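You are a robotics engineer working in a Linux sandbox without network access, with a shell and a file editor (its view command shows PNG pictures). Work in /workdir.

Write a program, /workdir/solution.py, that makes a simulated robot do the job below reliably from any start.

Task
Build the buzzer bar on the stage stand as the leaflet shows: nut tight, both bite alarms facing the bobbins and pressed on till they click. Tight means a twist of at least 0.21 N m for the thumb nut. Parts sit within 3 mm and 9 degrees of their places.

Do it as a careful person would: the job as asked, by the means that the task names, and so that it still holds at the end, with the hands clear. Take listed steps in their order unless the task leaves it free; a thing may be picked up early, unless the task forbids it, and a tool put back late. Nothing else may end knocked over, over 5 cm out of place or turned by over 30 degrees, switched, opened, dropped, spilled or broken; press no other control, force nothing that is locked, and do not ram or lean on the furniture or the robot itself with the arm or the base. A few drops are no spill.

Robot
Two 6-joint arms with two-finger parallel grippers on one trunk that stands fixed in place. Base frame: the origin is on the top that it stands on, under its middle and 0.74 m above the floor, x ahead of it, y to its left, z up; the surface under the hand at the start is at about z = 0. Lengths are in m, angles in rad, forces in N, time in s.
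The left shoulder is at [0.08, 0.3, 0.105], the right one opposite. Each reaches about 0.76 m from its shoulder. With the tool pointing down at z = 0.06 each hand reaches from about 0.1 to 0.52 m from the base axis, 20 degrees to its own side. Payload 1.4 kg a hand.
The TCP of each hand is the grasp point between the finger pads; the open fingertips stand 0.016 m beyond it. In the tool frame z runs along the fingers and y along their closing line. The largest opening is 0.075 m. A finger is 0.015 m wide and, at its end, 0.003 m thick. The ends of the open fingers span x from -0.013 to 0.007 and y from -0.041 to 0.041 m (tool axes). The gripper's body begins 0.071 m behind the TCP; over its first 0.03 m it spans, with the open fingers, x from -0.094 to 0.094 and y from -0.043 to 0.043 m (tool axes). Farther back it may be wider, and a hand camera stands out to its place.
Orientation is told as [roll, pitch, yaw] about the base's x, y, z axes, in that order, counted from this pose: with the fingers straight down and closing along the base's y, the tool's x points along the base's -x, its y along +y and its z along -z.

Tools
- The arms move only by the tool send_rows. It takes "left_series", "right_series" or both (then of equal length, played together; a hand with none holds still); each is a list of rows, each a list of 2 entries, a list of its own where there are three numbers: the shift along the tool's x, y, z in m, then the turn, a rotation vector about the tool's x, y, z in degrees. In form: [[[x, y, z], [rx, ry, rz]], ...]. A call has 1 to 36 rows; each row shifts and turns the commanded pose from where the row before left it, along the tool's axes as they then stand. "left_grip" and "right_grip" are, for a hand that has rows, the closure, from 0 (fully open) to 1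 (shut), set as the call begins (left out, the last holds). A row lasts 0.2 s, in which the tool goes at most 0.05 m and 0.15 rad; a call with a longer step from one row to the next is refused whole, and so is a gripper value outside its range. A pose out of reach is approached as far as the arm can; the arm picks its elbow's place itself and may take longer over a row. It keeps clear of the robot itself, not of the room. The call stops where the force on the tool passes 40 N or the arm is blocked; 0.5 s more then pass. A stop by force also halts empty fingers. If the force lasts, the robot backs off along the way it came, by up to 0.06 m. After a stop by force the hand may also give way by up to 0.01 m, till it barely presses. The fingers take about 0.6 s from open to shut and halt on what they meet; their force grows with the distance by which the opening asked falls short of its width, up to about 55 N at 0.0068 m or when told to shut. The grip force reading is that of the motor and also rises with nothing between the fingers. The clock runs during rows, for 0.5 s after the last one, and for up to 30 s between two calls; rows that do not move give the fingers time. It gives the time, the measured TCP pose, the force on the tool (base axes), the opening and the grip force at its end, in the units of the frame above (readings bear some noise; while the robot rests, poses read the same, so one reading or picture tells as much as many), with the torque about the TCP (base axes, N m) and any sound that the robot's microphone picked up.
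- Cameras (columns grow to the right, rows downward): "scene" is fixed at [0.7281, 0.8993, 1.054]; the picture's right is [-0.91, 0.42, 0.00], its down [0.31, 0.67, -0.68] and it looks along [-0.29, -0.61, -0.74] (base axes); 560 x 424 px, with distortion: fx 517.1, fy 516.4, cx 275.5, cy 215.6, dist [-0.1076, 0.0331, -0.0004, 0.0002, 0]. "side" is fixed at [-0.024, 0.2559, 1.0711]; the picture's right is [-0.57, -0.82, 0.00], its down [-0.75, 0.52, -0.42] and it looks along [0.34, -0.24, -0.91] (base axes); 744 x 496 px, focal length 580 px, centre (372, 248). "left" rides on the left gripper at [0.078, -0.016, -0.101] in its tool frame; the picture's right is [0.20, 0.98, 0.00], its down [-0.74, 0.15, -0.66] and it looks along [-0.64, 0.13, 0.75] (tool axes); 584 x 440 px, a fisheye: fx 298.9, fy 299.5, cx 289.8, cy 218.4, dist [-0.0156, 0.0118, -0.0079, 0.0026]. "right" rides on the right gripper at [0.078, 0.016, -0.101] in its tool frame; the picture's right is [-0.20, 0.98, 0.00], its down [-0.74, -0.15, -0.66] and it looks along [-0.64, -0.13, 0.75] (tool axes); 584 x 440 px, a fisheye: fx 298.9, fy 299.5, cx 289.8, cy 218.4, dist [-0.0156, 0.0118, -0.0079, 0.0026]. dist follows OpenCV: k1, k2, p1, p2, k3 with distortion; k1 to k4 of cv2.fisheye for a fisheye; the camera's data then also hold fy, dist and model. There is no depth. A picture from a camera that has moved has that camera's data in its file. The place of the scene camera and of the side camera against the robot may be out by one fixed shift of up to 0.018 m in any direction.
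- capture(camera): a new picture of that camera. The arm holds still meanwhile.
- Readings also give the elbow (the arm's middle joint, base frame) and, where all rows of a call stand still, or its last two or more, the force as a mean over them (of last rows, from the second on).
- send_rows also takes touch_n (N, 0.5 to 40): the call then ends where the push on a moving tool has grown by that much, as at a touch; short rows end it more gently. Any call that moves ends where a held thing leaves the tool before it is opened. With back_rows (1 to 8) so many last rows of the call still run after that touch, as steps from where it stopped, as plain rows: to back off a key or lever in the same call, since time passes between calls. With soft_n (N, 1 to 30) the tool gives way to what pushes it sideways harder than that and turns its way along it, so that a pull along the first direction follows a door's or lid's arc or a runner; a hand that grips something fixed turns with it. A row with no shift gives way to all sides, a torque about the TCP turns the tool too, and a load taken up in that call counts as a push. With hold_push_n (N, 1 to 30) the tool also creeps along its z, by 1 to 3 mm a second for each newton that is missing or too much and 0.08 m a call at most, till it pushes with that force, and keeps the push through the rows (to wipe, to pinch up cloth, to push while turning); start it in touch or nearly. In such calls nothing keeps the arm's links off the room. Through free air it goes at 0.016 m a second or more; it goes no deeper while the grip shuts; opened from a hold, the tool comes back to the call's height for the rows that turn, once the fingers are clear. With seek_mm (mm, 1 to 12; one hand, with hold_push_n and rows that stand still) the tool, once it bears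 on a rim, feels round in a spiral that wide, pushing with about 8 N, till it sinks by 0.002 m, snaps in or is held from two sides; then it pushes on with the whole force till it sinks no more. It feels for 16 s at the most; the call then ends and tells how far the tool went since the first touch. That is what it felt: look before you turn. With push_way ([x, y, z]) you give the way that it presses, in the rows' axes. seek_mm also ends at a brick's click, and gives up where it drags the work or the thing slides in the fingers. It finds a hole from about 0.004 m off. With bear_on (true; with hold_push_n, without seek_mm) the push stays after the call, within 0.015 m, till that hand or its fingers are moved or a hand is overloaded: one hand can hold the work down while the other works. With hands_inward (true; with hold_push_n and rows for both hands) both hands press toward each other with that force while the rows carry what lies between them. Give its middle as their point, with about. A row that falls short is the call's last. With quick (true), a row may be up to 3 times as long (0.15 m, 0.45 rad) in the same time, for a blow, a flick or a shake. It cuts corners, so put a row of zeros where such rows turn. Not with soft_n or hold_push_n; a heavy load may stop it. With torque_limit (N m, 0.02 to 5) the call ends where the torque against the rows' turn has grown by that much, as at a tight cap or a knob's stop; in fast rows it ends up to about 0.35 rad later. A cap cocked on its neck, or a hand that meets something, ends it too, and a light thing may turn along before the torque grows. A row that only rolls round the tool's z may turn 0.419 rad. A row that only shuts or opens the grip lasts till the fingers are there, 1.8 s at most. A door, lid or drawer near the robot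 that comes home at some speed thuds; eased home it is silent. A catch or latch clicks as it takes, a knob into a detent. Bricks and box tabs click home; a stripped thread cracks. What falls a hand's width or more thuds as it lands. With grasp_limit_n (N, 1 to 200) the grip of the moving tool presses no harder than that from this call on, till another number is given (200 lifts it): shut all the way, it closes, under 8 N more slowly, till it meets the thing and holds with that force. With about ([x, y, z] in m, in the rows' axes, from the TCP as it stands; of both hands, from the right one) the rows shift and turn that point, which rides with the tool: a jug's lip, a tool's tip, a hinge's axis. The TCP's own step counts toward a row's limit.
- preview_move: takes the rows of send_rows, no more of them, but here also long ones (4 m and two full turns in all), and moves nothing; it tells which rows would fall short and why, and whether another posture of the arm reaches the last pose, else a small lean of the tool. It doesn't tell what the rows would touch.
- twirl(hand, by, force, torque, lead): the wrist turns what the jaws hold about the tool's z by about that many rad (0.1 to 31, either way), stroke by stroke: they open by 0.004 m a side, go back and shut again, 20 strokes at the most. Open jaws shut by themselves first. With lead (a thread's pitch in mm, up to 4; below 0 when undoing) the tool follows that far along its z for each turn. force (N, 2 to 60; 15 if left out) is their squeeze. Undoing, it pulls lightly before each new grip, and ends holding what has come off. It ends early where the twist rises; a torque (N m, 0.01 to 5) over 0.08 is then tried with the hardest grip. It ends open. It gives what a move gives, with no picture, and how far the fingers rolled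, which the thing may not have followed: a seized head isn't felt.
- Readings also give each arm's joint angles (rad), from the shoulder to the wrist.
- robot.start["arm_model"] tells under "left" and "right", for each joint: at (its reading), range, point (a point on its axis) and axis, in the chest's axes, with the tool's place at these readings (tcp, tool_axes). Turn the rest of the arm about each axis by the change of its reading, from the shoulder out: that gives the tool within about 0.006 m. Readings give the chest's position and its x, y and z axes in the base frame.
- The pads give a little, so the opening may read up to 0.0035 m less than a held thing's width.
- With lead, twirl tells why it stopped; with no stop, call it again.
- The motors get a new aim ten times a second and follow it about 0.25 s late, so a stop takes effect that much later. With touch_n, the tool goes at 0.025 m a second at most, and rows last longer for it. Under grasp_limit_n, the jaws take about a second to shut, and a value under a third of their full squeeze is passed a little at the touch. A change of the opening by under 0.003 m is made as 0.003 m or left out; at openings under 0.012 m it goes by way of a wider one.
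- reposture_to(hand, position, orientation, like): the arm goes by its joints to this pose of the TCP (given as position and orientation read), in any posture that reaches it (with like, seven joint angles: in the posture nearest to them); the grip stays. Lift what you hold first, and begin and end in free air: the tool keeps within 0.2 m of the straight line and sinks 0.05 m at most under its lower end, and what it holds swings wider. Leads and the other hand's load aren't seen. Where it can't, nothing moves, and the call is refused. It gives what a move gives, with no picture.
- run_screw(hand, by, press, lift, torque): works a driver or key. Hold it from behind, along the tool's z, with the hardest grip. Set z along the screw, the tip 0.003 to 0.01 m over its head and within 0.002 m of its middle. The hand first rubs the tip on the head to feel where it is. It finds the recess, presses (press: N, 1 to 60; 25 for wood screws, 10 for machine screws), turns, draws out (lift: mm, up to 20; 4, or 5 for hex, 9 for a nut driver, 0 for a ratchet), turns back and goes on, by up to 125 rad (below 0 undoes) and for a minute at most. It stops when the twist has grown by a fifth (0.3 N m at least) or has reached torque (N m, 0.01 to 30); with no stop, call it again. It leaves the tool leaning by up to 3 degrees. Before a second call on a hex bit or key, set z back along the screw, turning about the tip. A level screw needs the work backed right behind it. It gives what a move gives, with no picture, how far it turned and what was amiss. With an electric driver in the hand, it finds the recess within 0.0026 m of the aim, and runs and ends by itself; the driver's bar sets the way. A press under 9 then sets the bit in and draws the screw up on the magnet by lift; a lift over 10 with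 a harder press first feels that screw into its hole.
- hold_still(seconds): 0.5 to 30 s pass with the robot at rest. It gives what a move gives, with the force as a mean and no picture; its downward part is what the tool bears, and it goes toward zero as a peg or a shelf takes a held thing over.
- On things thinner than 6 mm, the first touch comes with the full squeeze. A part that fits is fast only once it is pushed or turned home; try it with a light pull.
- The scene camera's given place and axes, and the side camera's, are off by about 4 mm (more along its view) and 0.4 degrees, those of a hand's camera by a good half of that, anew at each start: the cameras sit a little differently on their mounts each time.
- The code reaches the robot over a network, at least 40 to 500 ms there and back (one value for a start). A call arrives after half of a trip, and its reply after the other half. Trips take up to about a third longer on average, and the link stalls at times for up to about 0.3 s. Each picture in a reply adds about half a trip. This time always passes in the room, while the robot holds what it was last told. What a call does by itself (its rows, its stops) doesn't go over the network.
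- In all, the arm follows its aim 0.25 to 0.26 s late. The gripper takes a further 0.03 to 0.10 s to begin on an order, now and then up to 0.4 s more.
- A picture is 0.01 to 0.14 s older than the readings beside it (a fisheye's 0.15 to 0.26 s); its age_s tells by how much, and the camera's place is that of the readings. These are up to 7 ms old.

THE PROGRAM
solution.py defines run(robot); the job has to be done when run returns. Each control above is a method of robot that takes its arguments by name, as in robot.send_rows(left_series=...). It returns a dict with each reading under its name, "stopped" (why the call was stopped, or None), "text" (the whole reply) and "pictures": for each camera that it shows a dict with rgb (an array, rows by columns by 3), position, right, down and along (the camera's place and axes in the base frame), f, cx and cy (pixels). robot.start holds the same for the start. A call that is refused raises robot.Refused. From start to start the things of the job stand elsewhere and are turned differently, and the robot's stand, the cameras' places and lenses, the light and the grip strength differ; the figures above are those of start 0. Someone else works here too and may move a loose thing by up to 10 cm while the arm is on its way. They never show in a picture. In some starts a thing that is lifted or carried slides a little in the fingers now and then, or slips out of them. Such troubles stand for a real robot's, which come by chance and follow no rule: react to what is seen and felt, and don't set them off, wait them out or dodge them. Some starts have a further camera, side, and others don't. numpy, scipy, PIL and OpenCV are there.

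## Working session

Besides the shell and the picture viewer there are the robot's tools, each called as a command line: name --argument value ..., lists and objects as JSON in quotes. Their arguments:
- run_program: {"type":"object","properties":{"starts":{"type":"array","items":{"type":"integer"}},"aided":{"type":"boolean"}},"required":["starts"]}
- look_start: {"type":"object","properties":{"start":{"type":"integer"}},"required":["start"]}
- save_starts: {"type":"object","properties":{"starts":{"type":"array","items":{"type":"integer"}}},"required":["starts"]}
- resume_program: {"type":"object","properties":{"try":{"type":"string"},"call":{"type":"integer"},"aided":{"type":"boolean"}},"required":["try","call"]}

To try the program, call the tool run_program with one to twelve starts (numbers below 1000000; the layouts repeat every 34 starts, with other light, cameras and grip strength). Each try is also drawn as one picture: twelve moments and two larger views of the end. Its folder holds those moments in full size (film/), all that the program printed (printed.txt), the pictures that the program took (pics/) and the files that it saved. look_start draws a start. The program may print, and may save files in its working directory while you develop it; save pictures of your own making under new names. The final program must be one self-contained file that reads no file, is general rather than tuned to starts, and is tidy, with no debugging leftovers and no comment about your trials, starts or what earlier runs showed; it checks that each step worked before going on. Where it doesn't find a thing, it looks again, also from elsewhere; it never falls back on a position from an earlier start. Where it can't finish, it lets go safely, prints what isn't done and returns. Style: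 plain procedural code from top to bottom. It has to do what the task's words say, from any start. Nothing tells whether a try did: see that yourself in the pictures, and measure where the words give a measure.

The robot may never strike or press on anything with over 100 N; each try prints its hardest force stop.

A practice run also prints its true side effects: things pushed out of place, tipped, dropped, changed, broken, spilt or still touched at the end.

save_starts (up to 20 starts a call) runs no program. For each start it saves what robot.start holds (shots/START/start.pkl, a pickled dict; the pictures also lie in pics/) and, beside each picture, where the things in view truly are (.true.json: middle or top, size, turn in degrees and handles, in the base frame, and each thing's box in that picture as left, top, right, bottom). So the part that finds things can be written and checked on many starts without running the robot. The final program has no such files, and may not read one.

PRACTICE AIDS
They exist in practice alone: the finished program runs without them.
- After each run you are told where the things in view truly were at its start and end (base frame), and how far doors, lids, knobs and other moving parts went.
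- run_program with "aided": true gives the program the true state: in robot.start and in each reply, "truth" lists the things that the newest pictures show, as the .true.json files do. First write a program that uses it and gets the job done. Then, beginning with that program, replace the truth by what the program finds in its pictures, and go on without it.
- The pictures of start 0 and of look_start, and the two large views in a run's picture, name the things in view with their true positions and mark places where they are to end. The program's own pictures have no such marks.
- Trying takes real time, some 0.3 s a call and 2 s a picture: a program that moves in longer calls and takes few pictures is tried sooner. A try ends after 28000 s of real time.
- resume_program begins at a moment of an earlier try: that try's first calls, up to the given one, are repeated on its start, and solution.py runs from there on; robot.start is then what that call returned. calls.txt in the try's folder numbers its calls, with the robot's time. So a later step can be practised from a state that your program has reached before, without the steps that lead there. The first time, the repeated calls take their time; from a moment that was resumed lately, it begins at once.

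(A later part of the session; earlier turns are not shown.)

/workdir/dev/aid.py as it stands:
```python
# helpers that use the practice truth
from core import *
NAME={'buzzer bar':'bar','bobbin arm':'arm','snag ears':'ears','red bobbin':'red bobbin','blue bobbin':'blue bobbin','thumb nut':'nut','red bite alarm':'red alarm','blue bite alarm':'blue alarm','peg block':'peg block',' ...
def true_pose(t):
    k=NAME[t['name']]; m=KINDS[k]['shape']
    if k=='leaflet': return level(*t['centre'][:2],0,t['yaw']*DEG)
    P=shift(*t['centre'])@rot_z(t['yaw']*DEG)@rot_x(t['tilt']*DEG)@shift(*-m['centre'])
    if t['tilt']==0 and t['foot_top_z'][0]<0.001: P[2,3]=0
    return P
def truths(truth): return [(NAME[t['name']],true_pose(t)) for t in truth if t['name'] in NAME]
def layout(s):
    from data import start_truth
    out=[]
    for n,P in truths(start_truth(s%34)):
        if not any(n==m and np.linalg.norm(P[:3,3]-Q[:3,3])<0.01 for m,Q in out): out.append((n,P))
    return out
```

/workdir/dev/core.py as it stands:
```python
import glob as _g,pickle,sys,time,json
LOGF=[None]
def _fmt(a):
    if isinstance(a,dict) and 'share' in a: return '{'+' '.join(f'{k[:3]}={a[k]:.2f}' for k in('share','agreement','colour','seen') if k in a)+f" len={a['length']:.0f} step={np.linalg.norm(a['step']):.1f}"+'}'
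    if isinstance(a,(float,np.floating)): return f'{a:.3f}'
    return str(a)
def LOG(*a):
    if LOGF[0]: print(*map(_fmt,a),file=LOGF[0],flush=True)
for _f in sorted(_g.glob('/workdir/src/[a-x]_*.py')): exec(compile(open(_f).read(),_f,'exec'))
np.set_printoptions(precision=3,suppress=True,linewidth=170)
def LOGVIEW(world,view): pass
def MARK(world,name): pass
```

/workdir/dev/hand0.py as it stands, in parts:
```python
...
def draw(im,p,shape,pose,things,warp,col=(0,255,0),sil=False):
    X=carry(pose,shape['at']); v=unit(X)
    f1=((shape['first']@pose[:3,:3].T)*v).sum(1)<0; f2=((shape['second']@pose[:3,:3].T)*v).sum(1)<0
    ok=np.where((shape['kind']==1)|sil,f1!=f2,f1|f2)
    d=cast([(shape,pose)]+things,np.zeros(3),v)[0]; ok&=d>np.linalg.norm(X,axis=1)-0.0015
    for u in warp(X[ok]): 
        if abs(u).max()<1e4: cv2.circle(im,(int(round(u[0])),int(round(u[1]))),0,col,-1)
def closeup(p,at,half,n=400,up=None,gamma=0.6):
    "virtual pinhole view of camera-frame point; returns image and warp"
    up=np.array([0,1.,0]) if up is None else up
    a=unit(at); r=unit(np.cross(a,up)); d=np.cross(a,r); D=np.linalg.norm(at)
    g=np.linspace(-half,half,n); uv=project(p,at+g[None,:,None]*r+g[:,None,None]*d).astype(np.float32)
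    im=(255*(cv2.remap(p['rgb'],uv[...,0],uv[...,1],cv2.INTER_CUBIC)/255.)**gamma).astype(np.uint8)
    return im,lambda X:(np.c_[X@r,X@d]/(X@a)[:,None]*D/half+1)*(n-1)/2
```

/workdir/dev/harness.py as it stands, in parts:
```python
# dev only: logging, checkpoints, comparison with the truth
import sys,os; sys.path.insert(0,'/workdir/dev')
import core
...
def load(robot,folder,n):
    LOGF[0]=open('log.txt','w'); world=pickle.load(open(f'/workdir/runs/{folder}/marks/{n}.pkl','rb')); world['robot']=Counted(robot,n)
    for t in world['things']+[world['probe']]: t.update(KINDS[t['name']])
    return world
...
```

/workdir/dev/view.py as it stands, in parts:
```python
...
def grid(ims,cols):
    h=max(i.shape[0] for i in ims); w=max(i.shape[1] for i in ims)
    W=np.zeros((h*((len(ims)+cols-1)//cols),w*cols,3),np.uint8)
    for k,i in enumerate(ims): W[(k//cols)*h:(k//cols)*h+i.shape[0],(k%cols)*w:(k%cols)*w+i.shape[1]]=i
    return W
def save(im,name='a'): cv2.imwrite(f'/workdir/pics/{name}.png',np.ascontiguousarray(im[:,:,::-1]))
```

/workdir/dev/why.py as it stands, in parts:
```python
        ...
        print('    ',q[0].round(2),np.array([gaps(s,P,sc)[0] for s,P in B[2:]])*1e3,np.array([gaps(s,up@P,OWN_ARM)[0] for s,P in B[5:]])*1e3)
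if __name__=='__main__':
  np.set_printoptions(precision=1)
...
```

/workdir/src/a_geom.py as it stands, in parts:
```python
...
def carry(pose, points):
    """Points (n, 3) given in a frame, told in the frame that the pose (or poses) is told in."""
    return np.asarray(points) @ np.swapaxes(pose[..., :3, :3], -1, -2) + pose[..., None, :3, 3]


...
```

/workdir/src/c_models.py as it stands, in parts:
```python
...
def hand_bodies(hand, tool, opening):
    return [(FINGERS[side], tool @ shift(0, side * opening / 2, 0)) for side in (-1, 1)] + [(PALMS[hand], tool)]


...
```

```bash
cd /workdir; cat > dev/cu.py <<'E'
# close-ups: cu.py run name view... [-h half] [-n px] [-p plain]
import sys; sys.path.insert(0,'/workdir/dev')
from harness import *
import view as V, hand0
def getv(run,n):
    d=pickle.load(open(f'/workdir/runs/{run}/views/{int(n):03d}.pkl','rb')); d['pic']['rgb']=cv2.imdecode(d['pic']['rgb'],1); return d
def closeups(run,name,n,half=None,px=400,near=None):
    d=getv(run,n); p=d['pic']; Ci=inv(d['C'])
    T=[(nm,Ci@P) for nm,P,_,_ in d['things']]
    at=d['tool'][:3,3] if near is None else np.array(near)
    P=min((P for nm,P,_,_ in d['things'] if nm==name),key=lambda P:np.linalg.norm(P[:3,3]-at)); sh=KINDS[name]['shape']
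    im,warp=hand0.closeup(p,carry(Ci@P,[sh['centre']])[0],half or sh['size']*1.3,px,up=d['C'][2,:3])
    plain=im.copy(); H=[(s,Ci@Q) for s,Q in hand_bodies(d['hand'],d['tool'],d['opening'])]
    for nm,Q in T:
        if nm!='leaflet': hand0.draw(im,p,KINDS[nm]['shape'],Q,[(KINDS[m]['shape'],R) for m,R in T if R is not Q],warp,(0,255,0) if nm==name else (255,0,255))
    cv2.putText(plain,str(n),(4,14),0,0.5,(255,255,0))
    return plain,im
if __name__=='__main__':
    a=sys.argv[1:]; o={}
    while a[-2:-1] and a[-2].startswith('-'): o[a[-2]]=float(a[-1]); a=a[:-2]
    R=[closeups(a[0],a[1],n,o.get('-h'),int(o.get('-n',400))) for n in a[2:]]
    V.save(V.grid([r[0] for r in R]+[r[1] for r in R],len(R)))
E
sed -n '/MARK step 2/,/MARK lined 225/p' runs/014_start1/log.txt | grep 'TRUTH\|^look\|seen arm True.*len=[2-9]..\|closed\|at grip' | cut -c1-130
```

```text
look 55 left
   seen arm True 0.284 28.239 0.123 {sha=0.69 agr=0.71 col=0.00 see=0.26 len=34 step=0.6}
   seen arm True 1.000 126.610 -0.031 {sha=0.47 agr=0.67 col=0.00 see=1.00 len=554 step=4.5}
look 56 left
   seen arm True 1.000 140.926 0.019 {sha=0.51 agr=0.69 col=0.00 see=1.00 len=638 step=4.1}
at grip [-0.292  0.328 -0.48   3.215 -1.136  0.611] [0.4, 1.6, 0.7]
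closed 25.000 25.600 30.400
look 57 left
   seen arm True 0.917 147.665 -0.002 {sha=0.49 agr=0.71 col=0.00 see=0.84 len=577 step=4.0}
   TRUTH arm abs [  1.751 -10.7    -0.571] rel [ 0.49  -1.141  0.381] tilt 1.900 0.000 dyaw -0.500
look 58 left
   seen arm True 0.908 145.639 0.083 {sha=0.59 agr=0.36 col=0.00 see=0.83 len=527 step=2.2}
   TRUTH arm abs [ 3.65 -9.78 -3.77] rel [ 2.324 -0.068 -3.122] tilt 2.200 1.000 dyaw -0.300
look 59 left
   seen arm True 0.899 145.441 0.112 {sha=0.61 agr=0.38 col=0.00 see=0.83 len=530 step=1.5}
   TRUTH arm abs [ 4.129 -9.416 -4.52 ] rel [ 2.642  0.488 -3.95 ] tilt 0.500 2.000 dyaw 0.000
look 60 left
   seen arm True 0.899 145.089 0.109 {sha=0.60 agr=0.39 col=0.00 see=0.83 len=530 step=1.1}
   TRUTH arm abs [ 4.499 -9.721 -4.142] rel [ 2.975  0.187 -3.608] tilt 0.400 2.000 dyaw 0.200
```

```bash
cd /workdir; python3 dev/cu.py 014_start1 arm 55 57 59 -n 520
```

```text
(no output)
```

View /workdir/pics/a.png

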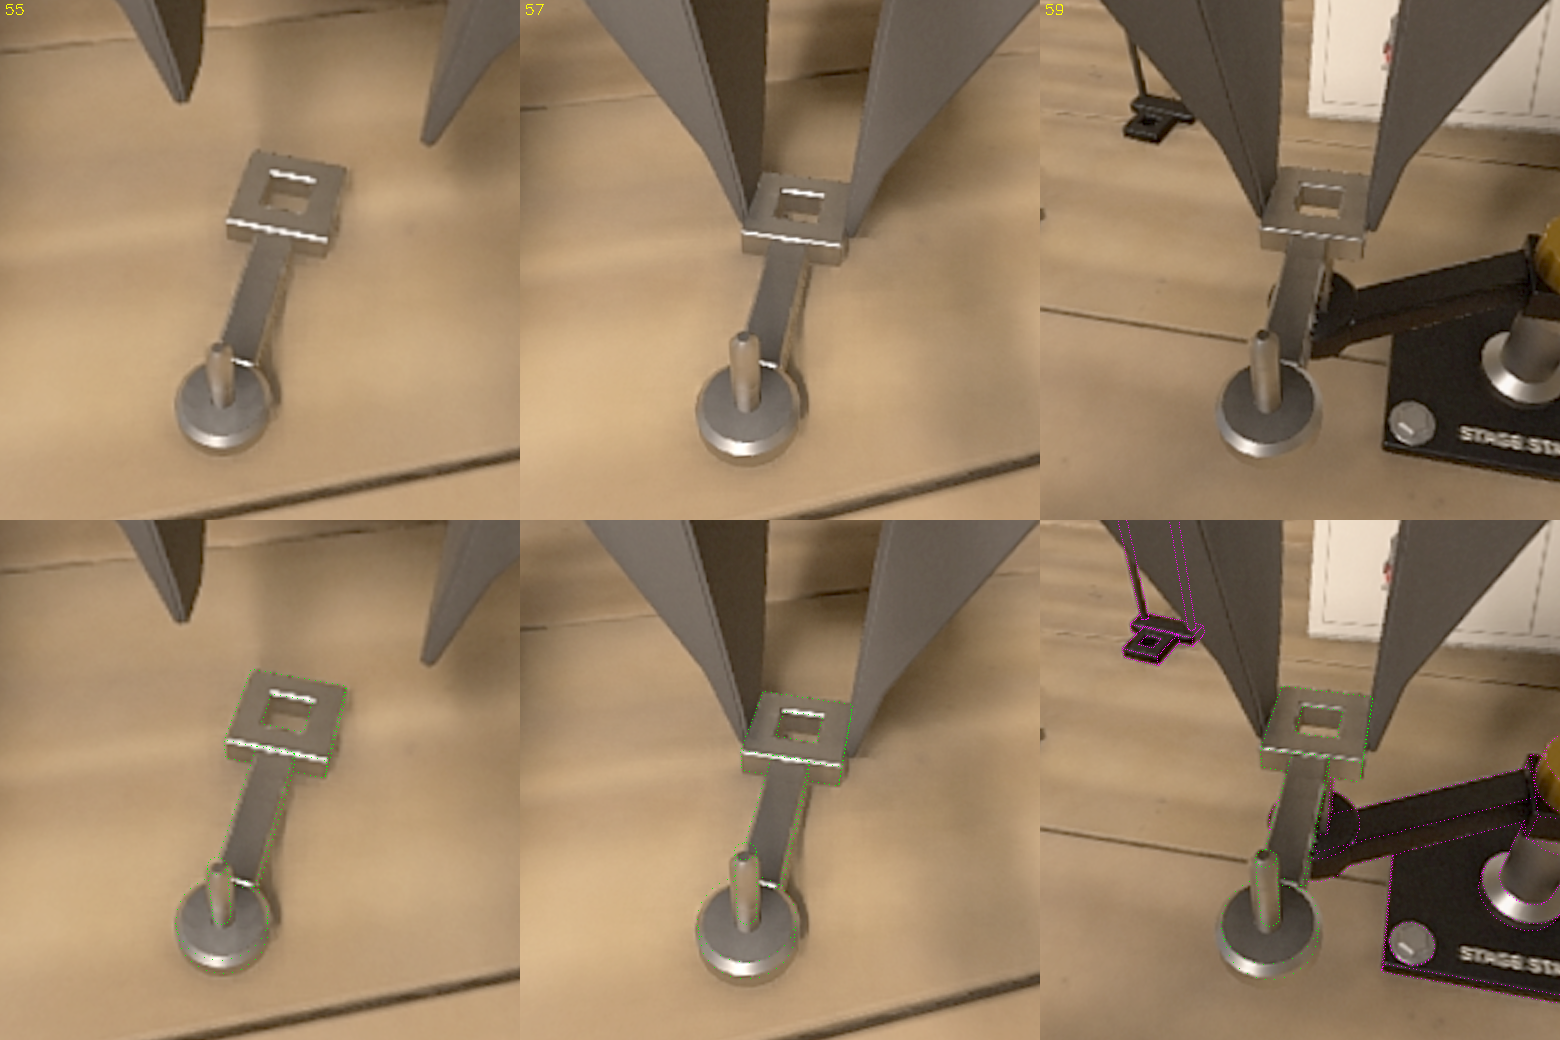

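```bash
cd /workdir; sed -n '/MARK step 3/,$p' runs/014_start0/log.txt | grep '^look\|PICK\|\(seen\|vague\|shifted\) arm\|not there' | cut -c1-120 | head -12; sed -n '/MARK step 1/,$p' runs/014_start18/log.txt | grep '^look\|PICK\|\(seen\|vague\|shifted\) nut\|not there' | cut -c1-120 | head -8;  sed -n '/MARK step 9/,$p' runs/014_start1/log.txt | grep '^look\|PICK\|\(seen\|vague\|shifted\) blue bob\|FIT' | cut -c1-120 | head -12
```

```text
PICK arm left 0.035 0.048 0.000 [-0.    -0.007  0.019 -1.872  1.872  0.59 ] [ 0.199 -0.123  0.019]
look 55 left
   vague arm True 1.000 110.559 -0.172 {sha=0.32 agr=0.51 col=0.00 see=1.00 len=532 step=4.0}
pick: not there [ 0. -0. -0.  0. -0.  0.]
look 56 left
   seen arm True 0.165 44.125 -0.120 {sha=0.50 agr=0.20 col=0.00 see=0.21 len=96 step=1.2}
   seen arm True 1.000 103.485 0.076 {sha=0.64 agr=0.85 col=0.00 see=1.00 len=460 step=1.5}
PICK arm left 0.035 0.048 0.000 [-0.    -0.007  0.019 -1.872  1.872  0.59 ] [ 0.199 -0.123  0.019]
look 57 left
   vague arm False 1.000 108.853 -0.167 {sha=0.33 agr=0.44 col=0.00 see=1.00 len=565 step=2.1}
pick: not there [ 0. -0. -0.  0. -0.  0.]
look 58 left
PICK nut right 0.052 0.051 0.000 [-0.002  0.     0.018  0.     2.88   0.   ] [ 0.17  -0.051  0.018]
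look 27 right
   vague nut True 1.000 52.859 -0.277 {sha=0.83 agr=-0.44 col=0.00 see=1.00 len=208 step=1.4}
pick: not there [-0.001 -0.     0.     0.     0.     0.001]
look 28 right
   seen nut True 1.000 41.291 -0.096 {sha=0.91 agr=-0.04 col=0.00 see=1.00 len=163 step=1.1}
PICK nut right 0.052 0.051 0.000 [-0.002  0.     0.018  0.     2.88   0.   ] [ 0.17  -0.051  0.018]
look 29 right
PICK blue bobbin right 0.065 0.041 0.000 [ 0.001  0.     0.02  -0.    -2.897 -0.   ] [ 0.206 -0.148  0.02 ]
look 139 right
   seen blue bobbin True 1.000 45.609 -0.082 {sha=0.68 agr=0.10 col=0.39 see=1.00 len=351 step=3.8}
look 140 right
   seen blue bobbin True 1.000 54.579 -0.032 {sha=0.76 agr=-0.04 col=0.85 see=1.00 len=401 step=3.3}
look 141 right
   seen blue bobbin True 0.556 62.781 -0.013 {sha=0.77 agr=-0.02 col=0.86 see=0.56 len=259 step=1.0}
FIT blue bobbin 0.357
look 142 right
   vague blue bobbin True 0.605 62.853 -0.358 {sha=0.62 agr=-0.49 col=0.15 see=0.52 len=229 step=3.0}
look 143 right
   seen blue bobbin True 0.605 62.853 0.218 {sha=0.84 agr=0.86 col=0.97 see=0.56 len=256 step=1.1}
```

```bash
cd /workdir; cat > /tmp/e.py <<'E'
import sys; sys.path.insert(0,'/workdir/dev')
from cu import *
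R=[closeups('014_start0','arm',55),closeups('014_start18','nut',27),closeups('014_start1','blue bobbin',140),closeups('014_start1','blue bobbin',142,0.04)]
V.save(V.grid([r[0] for r in R]+[r[1] for r in R],len(R)))
E
python3 /tmp/e.py
```

```text
(no output)
```

View /workdir/pics/a.png

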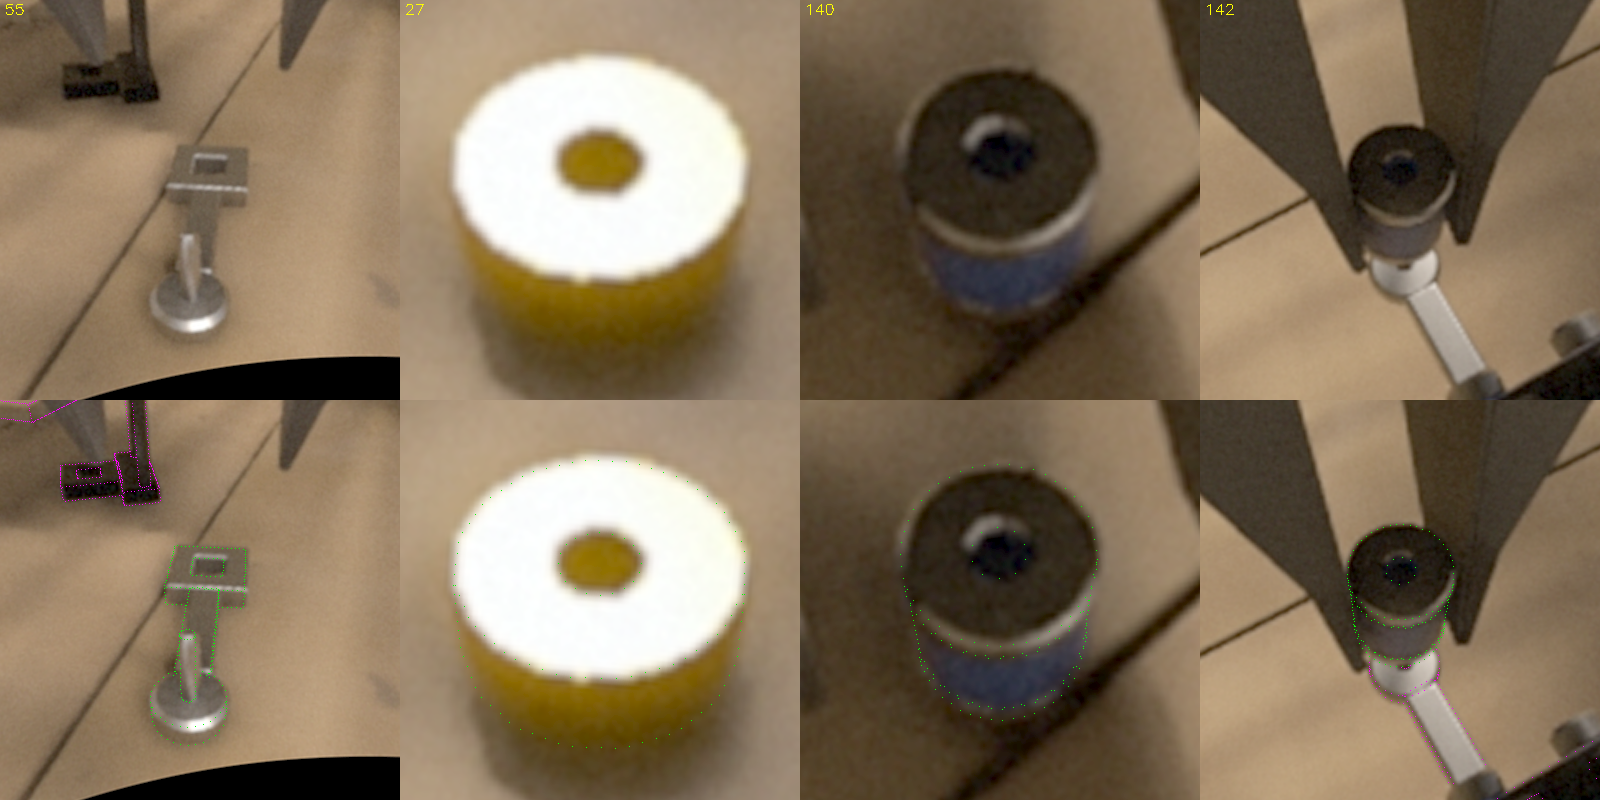

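```bash
cd /workdir; cat > /tmp/e.py <<'E'
import sys; sys.path.insert(0,'/workdir/dev')
from cu import *
import glob
def best(name,k):
    out=[]
    for run in ('014_start1','014_start0'):
        for f in sorted(glob.glob(f'/workdir/runs/{run}/views/*.pkl')):
            d=pickle.load(open(f,'rb'))
            for nm,P,s,seen in d['things']:
                if nm==name and seen:
                    e=inv(P)@d['C']; e=e[:3,3]-KINDS[name]['shape']['centre']
                    out.append((np.linalg.norm(e),np.degrees(np.arcsin(e[2]/np.linalg.norm(e))),np.degrees(np.arctan2(e[1],e[0])),run,int(f[-7:-4]),P[:3,3]))
    return out
o=best('arm',0); o=[x for x in o if x[0]<0.2 and x[1]<48]
seen=set(); ch=[]
for x in sorted(o,key=lambda x:x[1]):
    k=(round(x[2]/40),x[3])
    if k not in seen: seen.add(k); ch.append(x); print(x[:5])
R=[closeups(x[3],'arm',x[4],0.046,530,near=x[5]) for x in ch[:3]]
V.save(V.grid([r[0] for r in R]+[r[1] for r in R],len(R)))
E
python3 /tmp/e.py
```

```text
(np.float64(0.11731537845248308), np.float64(-2.213499762983024), np.float64(-52.662553216452345), '014_start1', 170)
(np.float64(0.08808070001617103), np.float64(7.336518508083274), np.float64(-109.39982642659737), '014_start1', 125)
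(np.float64(0.19703412216093255), np.float64(23.741320750326317), np.float64(-128.15711627811592), '014_start0', 14)
(np.float64(0.17705685655852813), np.float64(29.363653710304266), np.float64(-95.42924004906236), '014_start1', 137)
(np.float64(0.1411244850556706), np.float64(35.52913126932866), np.float64(-84.55422324527339), '014_start0', 66)
(np.float64(0.19121648688504772), np.float64(42.04041333862139), np.float64(-46.88757799113332), '014_start0', 56)
```

View /workdir/pics/a.png

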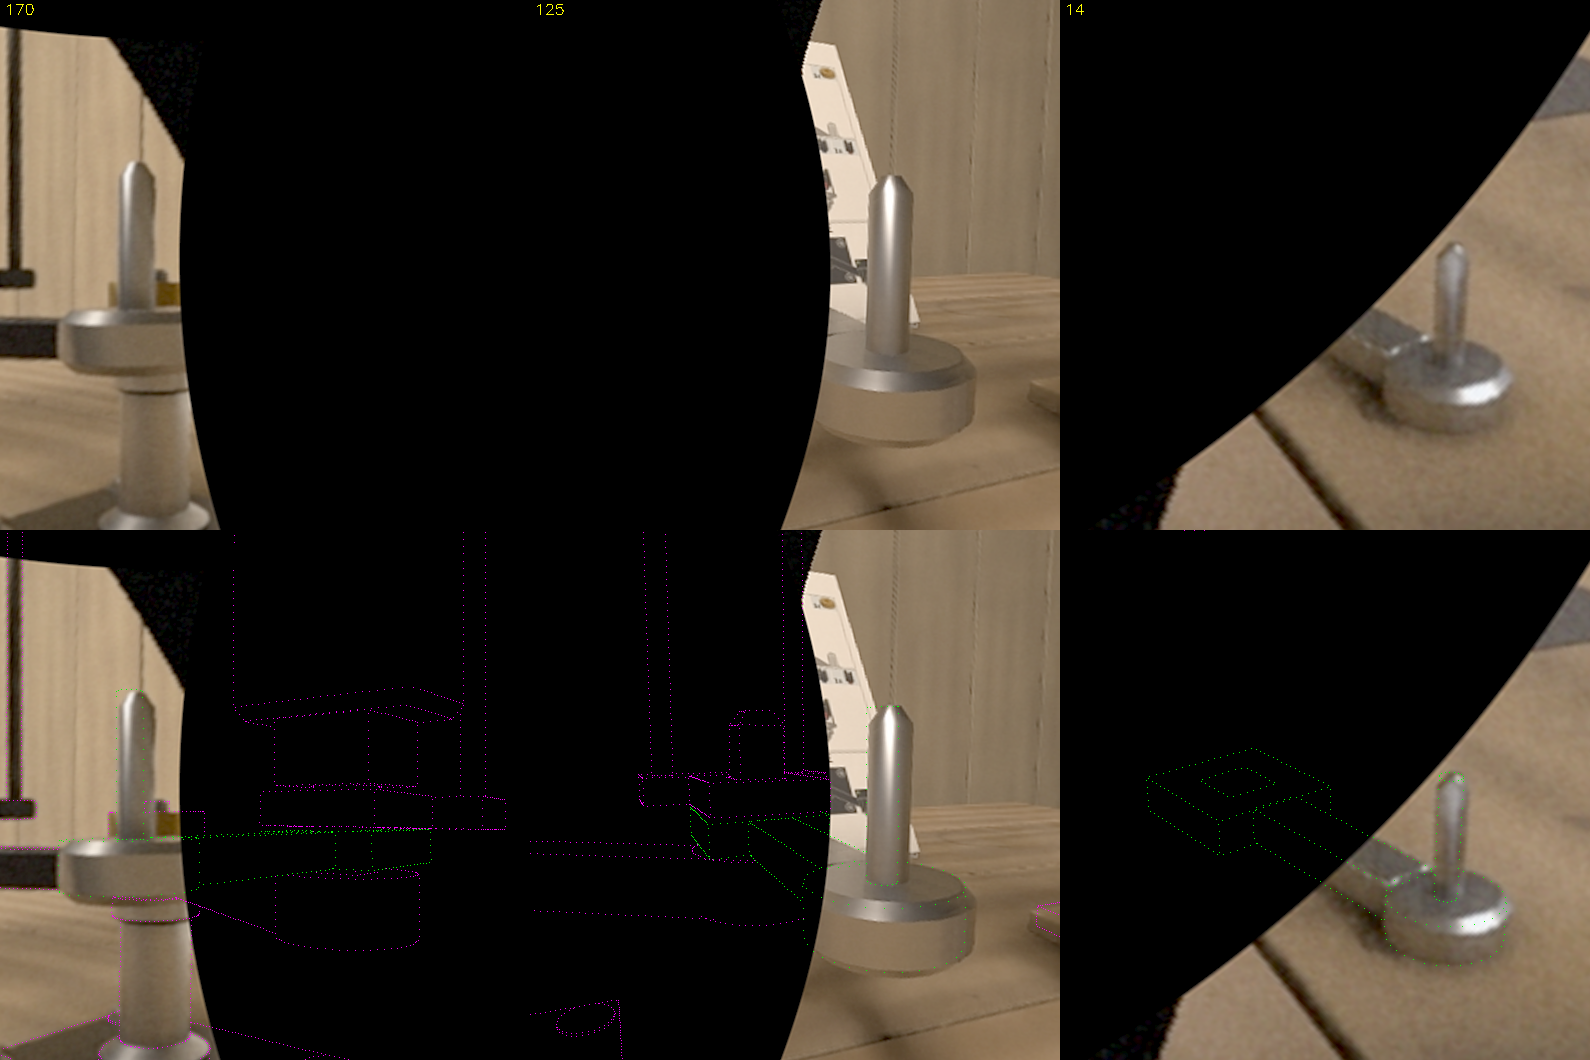

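```bash
cd /workdir; ls; wc -l src/*.py dev/*.py
```

```text
dev
pics
runs
shots
solution.py
src
start0
   154 src/a_geom.py
   162 src/b_solids.py
   138 src/c_models.py
   253 src/d_edges.py
   153 src/e_world.py
   179 src/f_motion.py
   113 src/g_look.py
    54 src/h_track.py
   272 src/i_find.py
   158 src/j_grips.py
    19 src/k_steps.py
   425 src/l_work.py
    16 dev/aid.py
    72 dev/ba.py
    11 dev/cl.py
    12 dev/core.py
    22 dev/cu.py
    10 dev/data.py
    21 dev/det1.py
     9 dev/det2.py
    13 dev/det3.py
    23 dev/det4.py
    18 dev/det5.py
    27 dev/det6.py
    14 dev/det7.py
    10 dev/err.py
    28 dev/err2.py
    18 dev/err3.py
    84 dev/explore.py
    25 dev/fake.py
    41 dev/fing.py
    31 dev/fit1.py
    21 dev/hand0.py
    59 dev/harness.py
     9 dev/jt.py
    45 dev/kin.py
    34 dev/mot.py
    11 dev/ov.py
    40 dev/plan1.py
    12 dev/plan2.py
    21 dev/replay.py
    41 dev/shapes.py
    29 dev/stats.py
    14 dev/t1.py
    11 dev/t2.py
     7 dev/t3.py
    15 dev/t4.py
    19 dev/t5.py
    11 dev/t6.py
     3 dev/t7.py
    17 dev/t8.py
    17 dev/t9.py
    16 dev/top.py
    12 dev/top2.py
    35 dev/view.py
    16 dev/why.py
  3100 total
```

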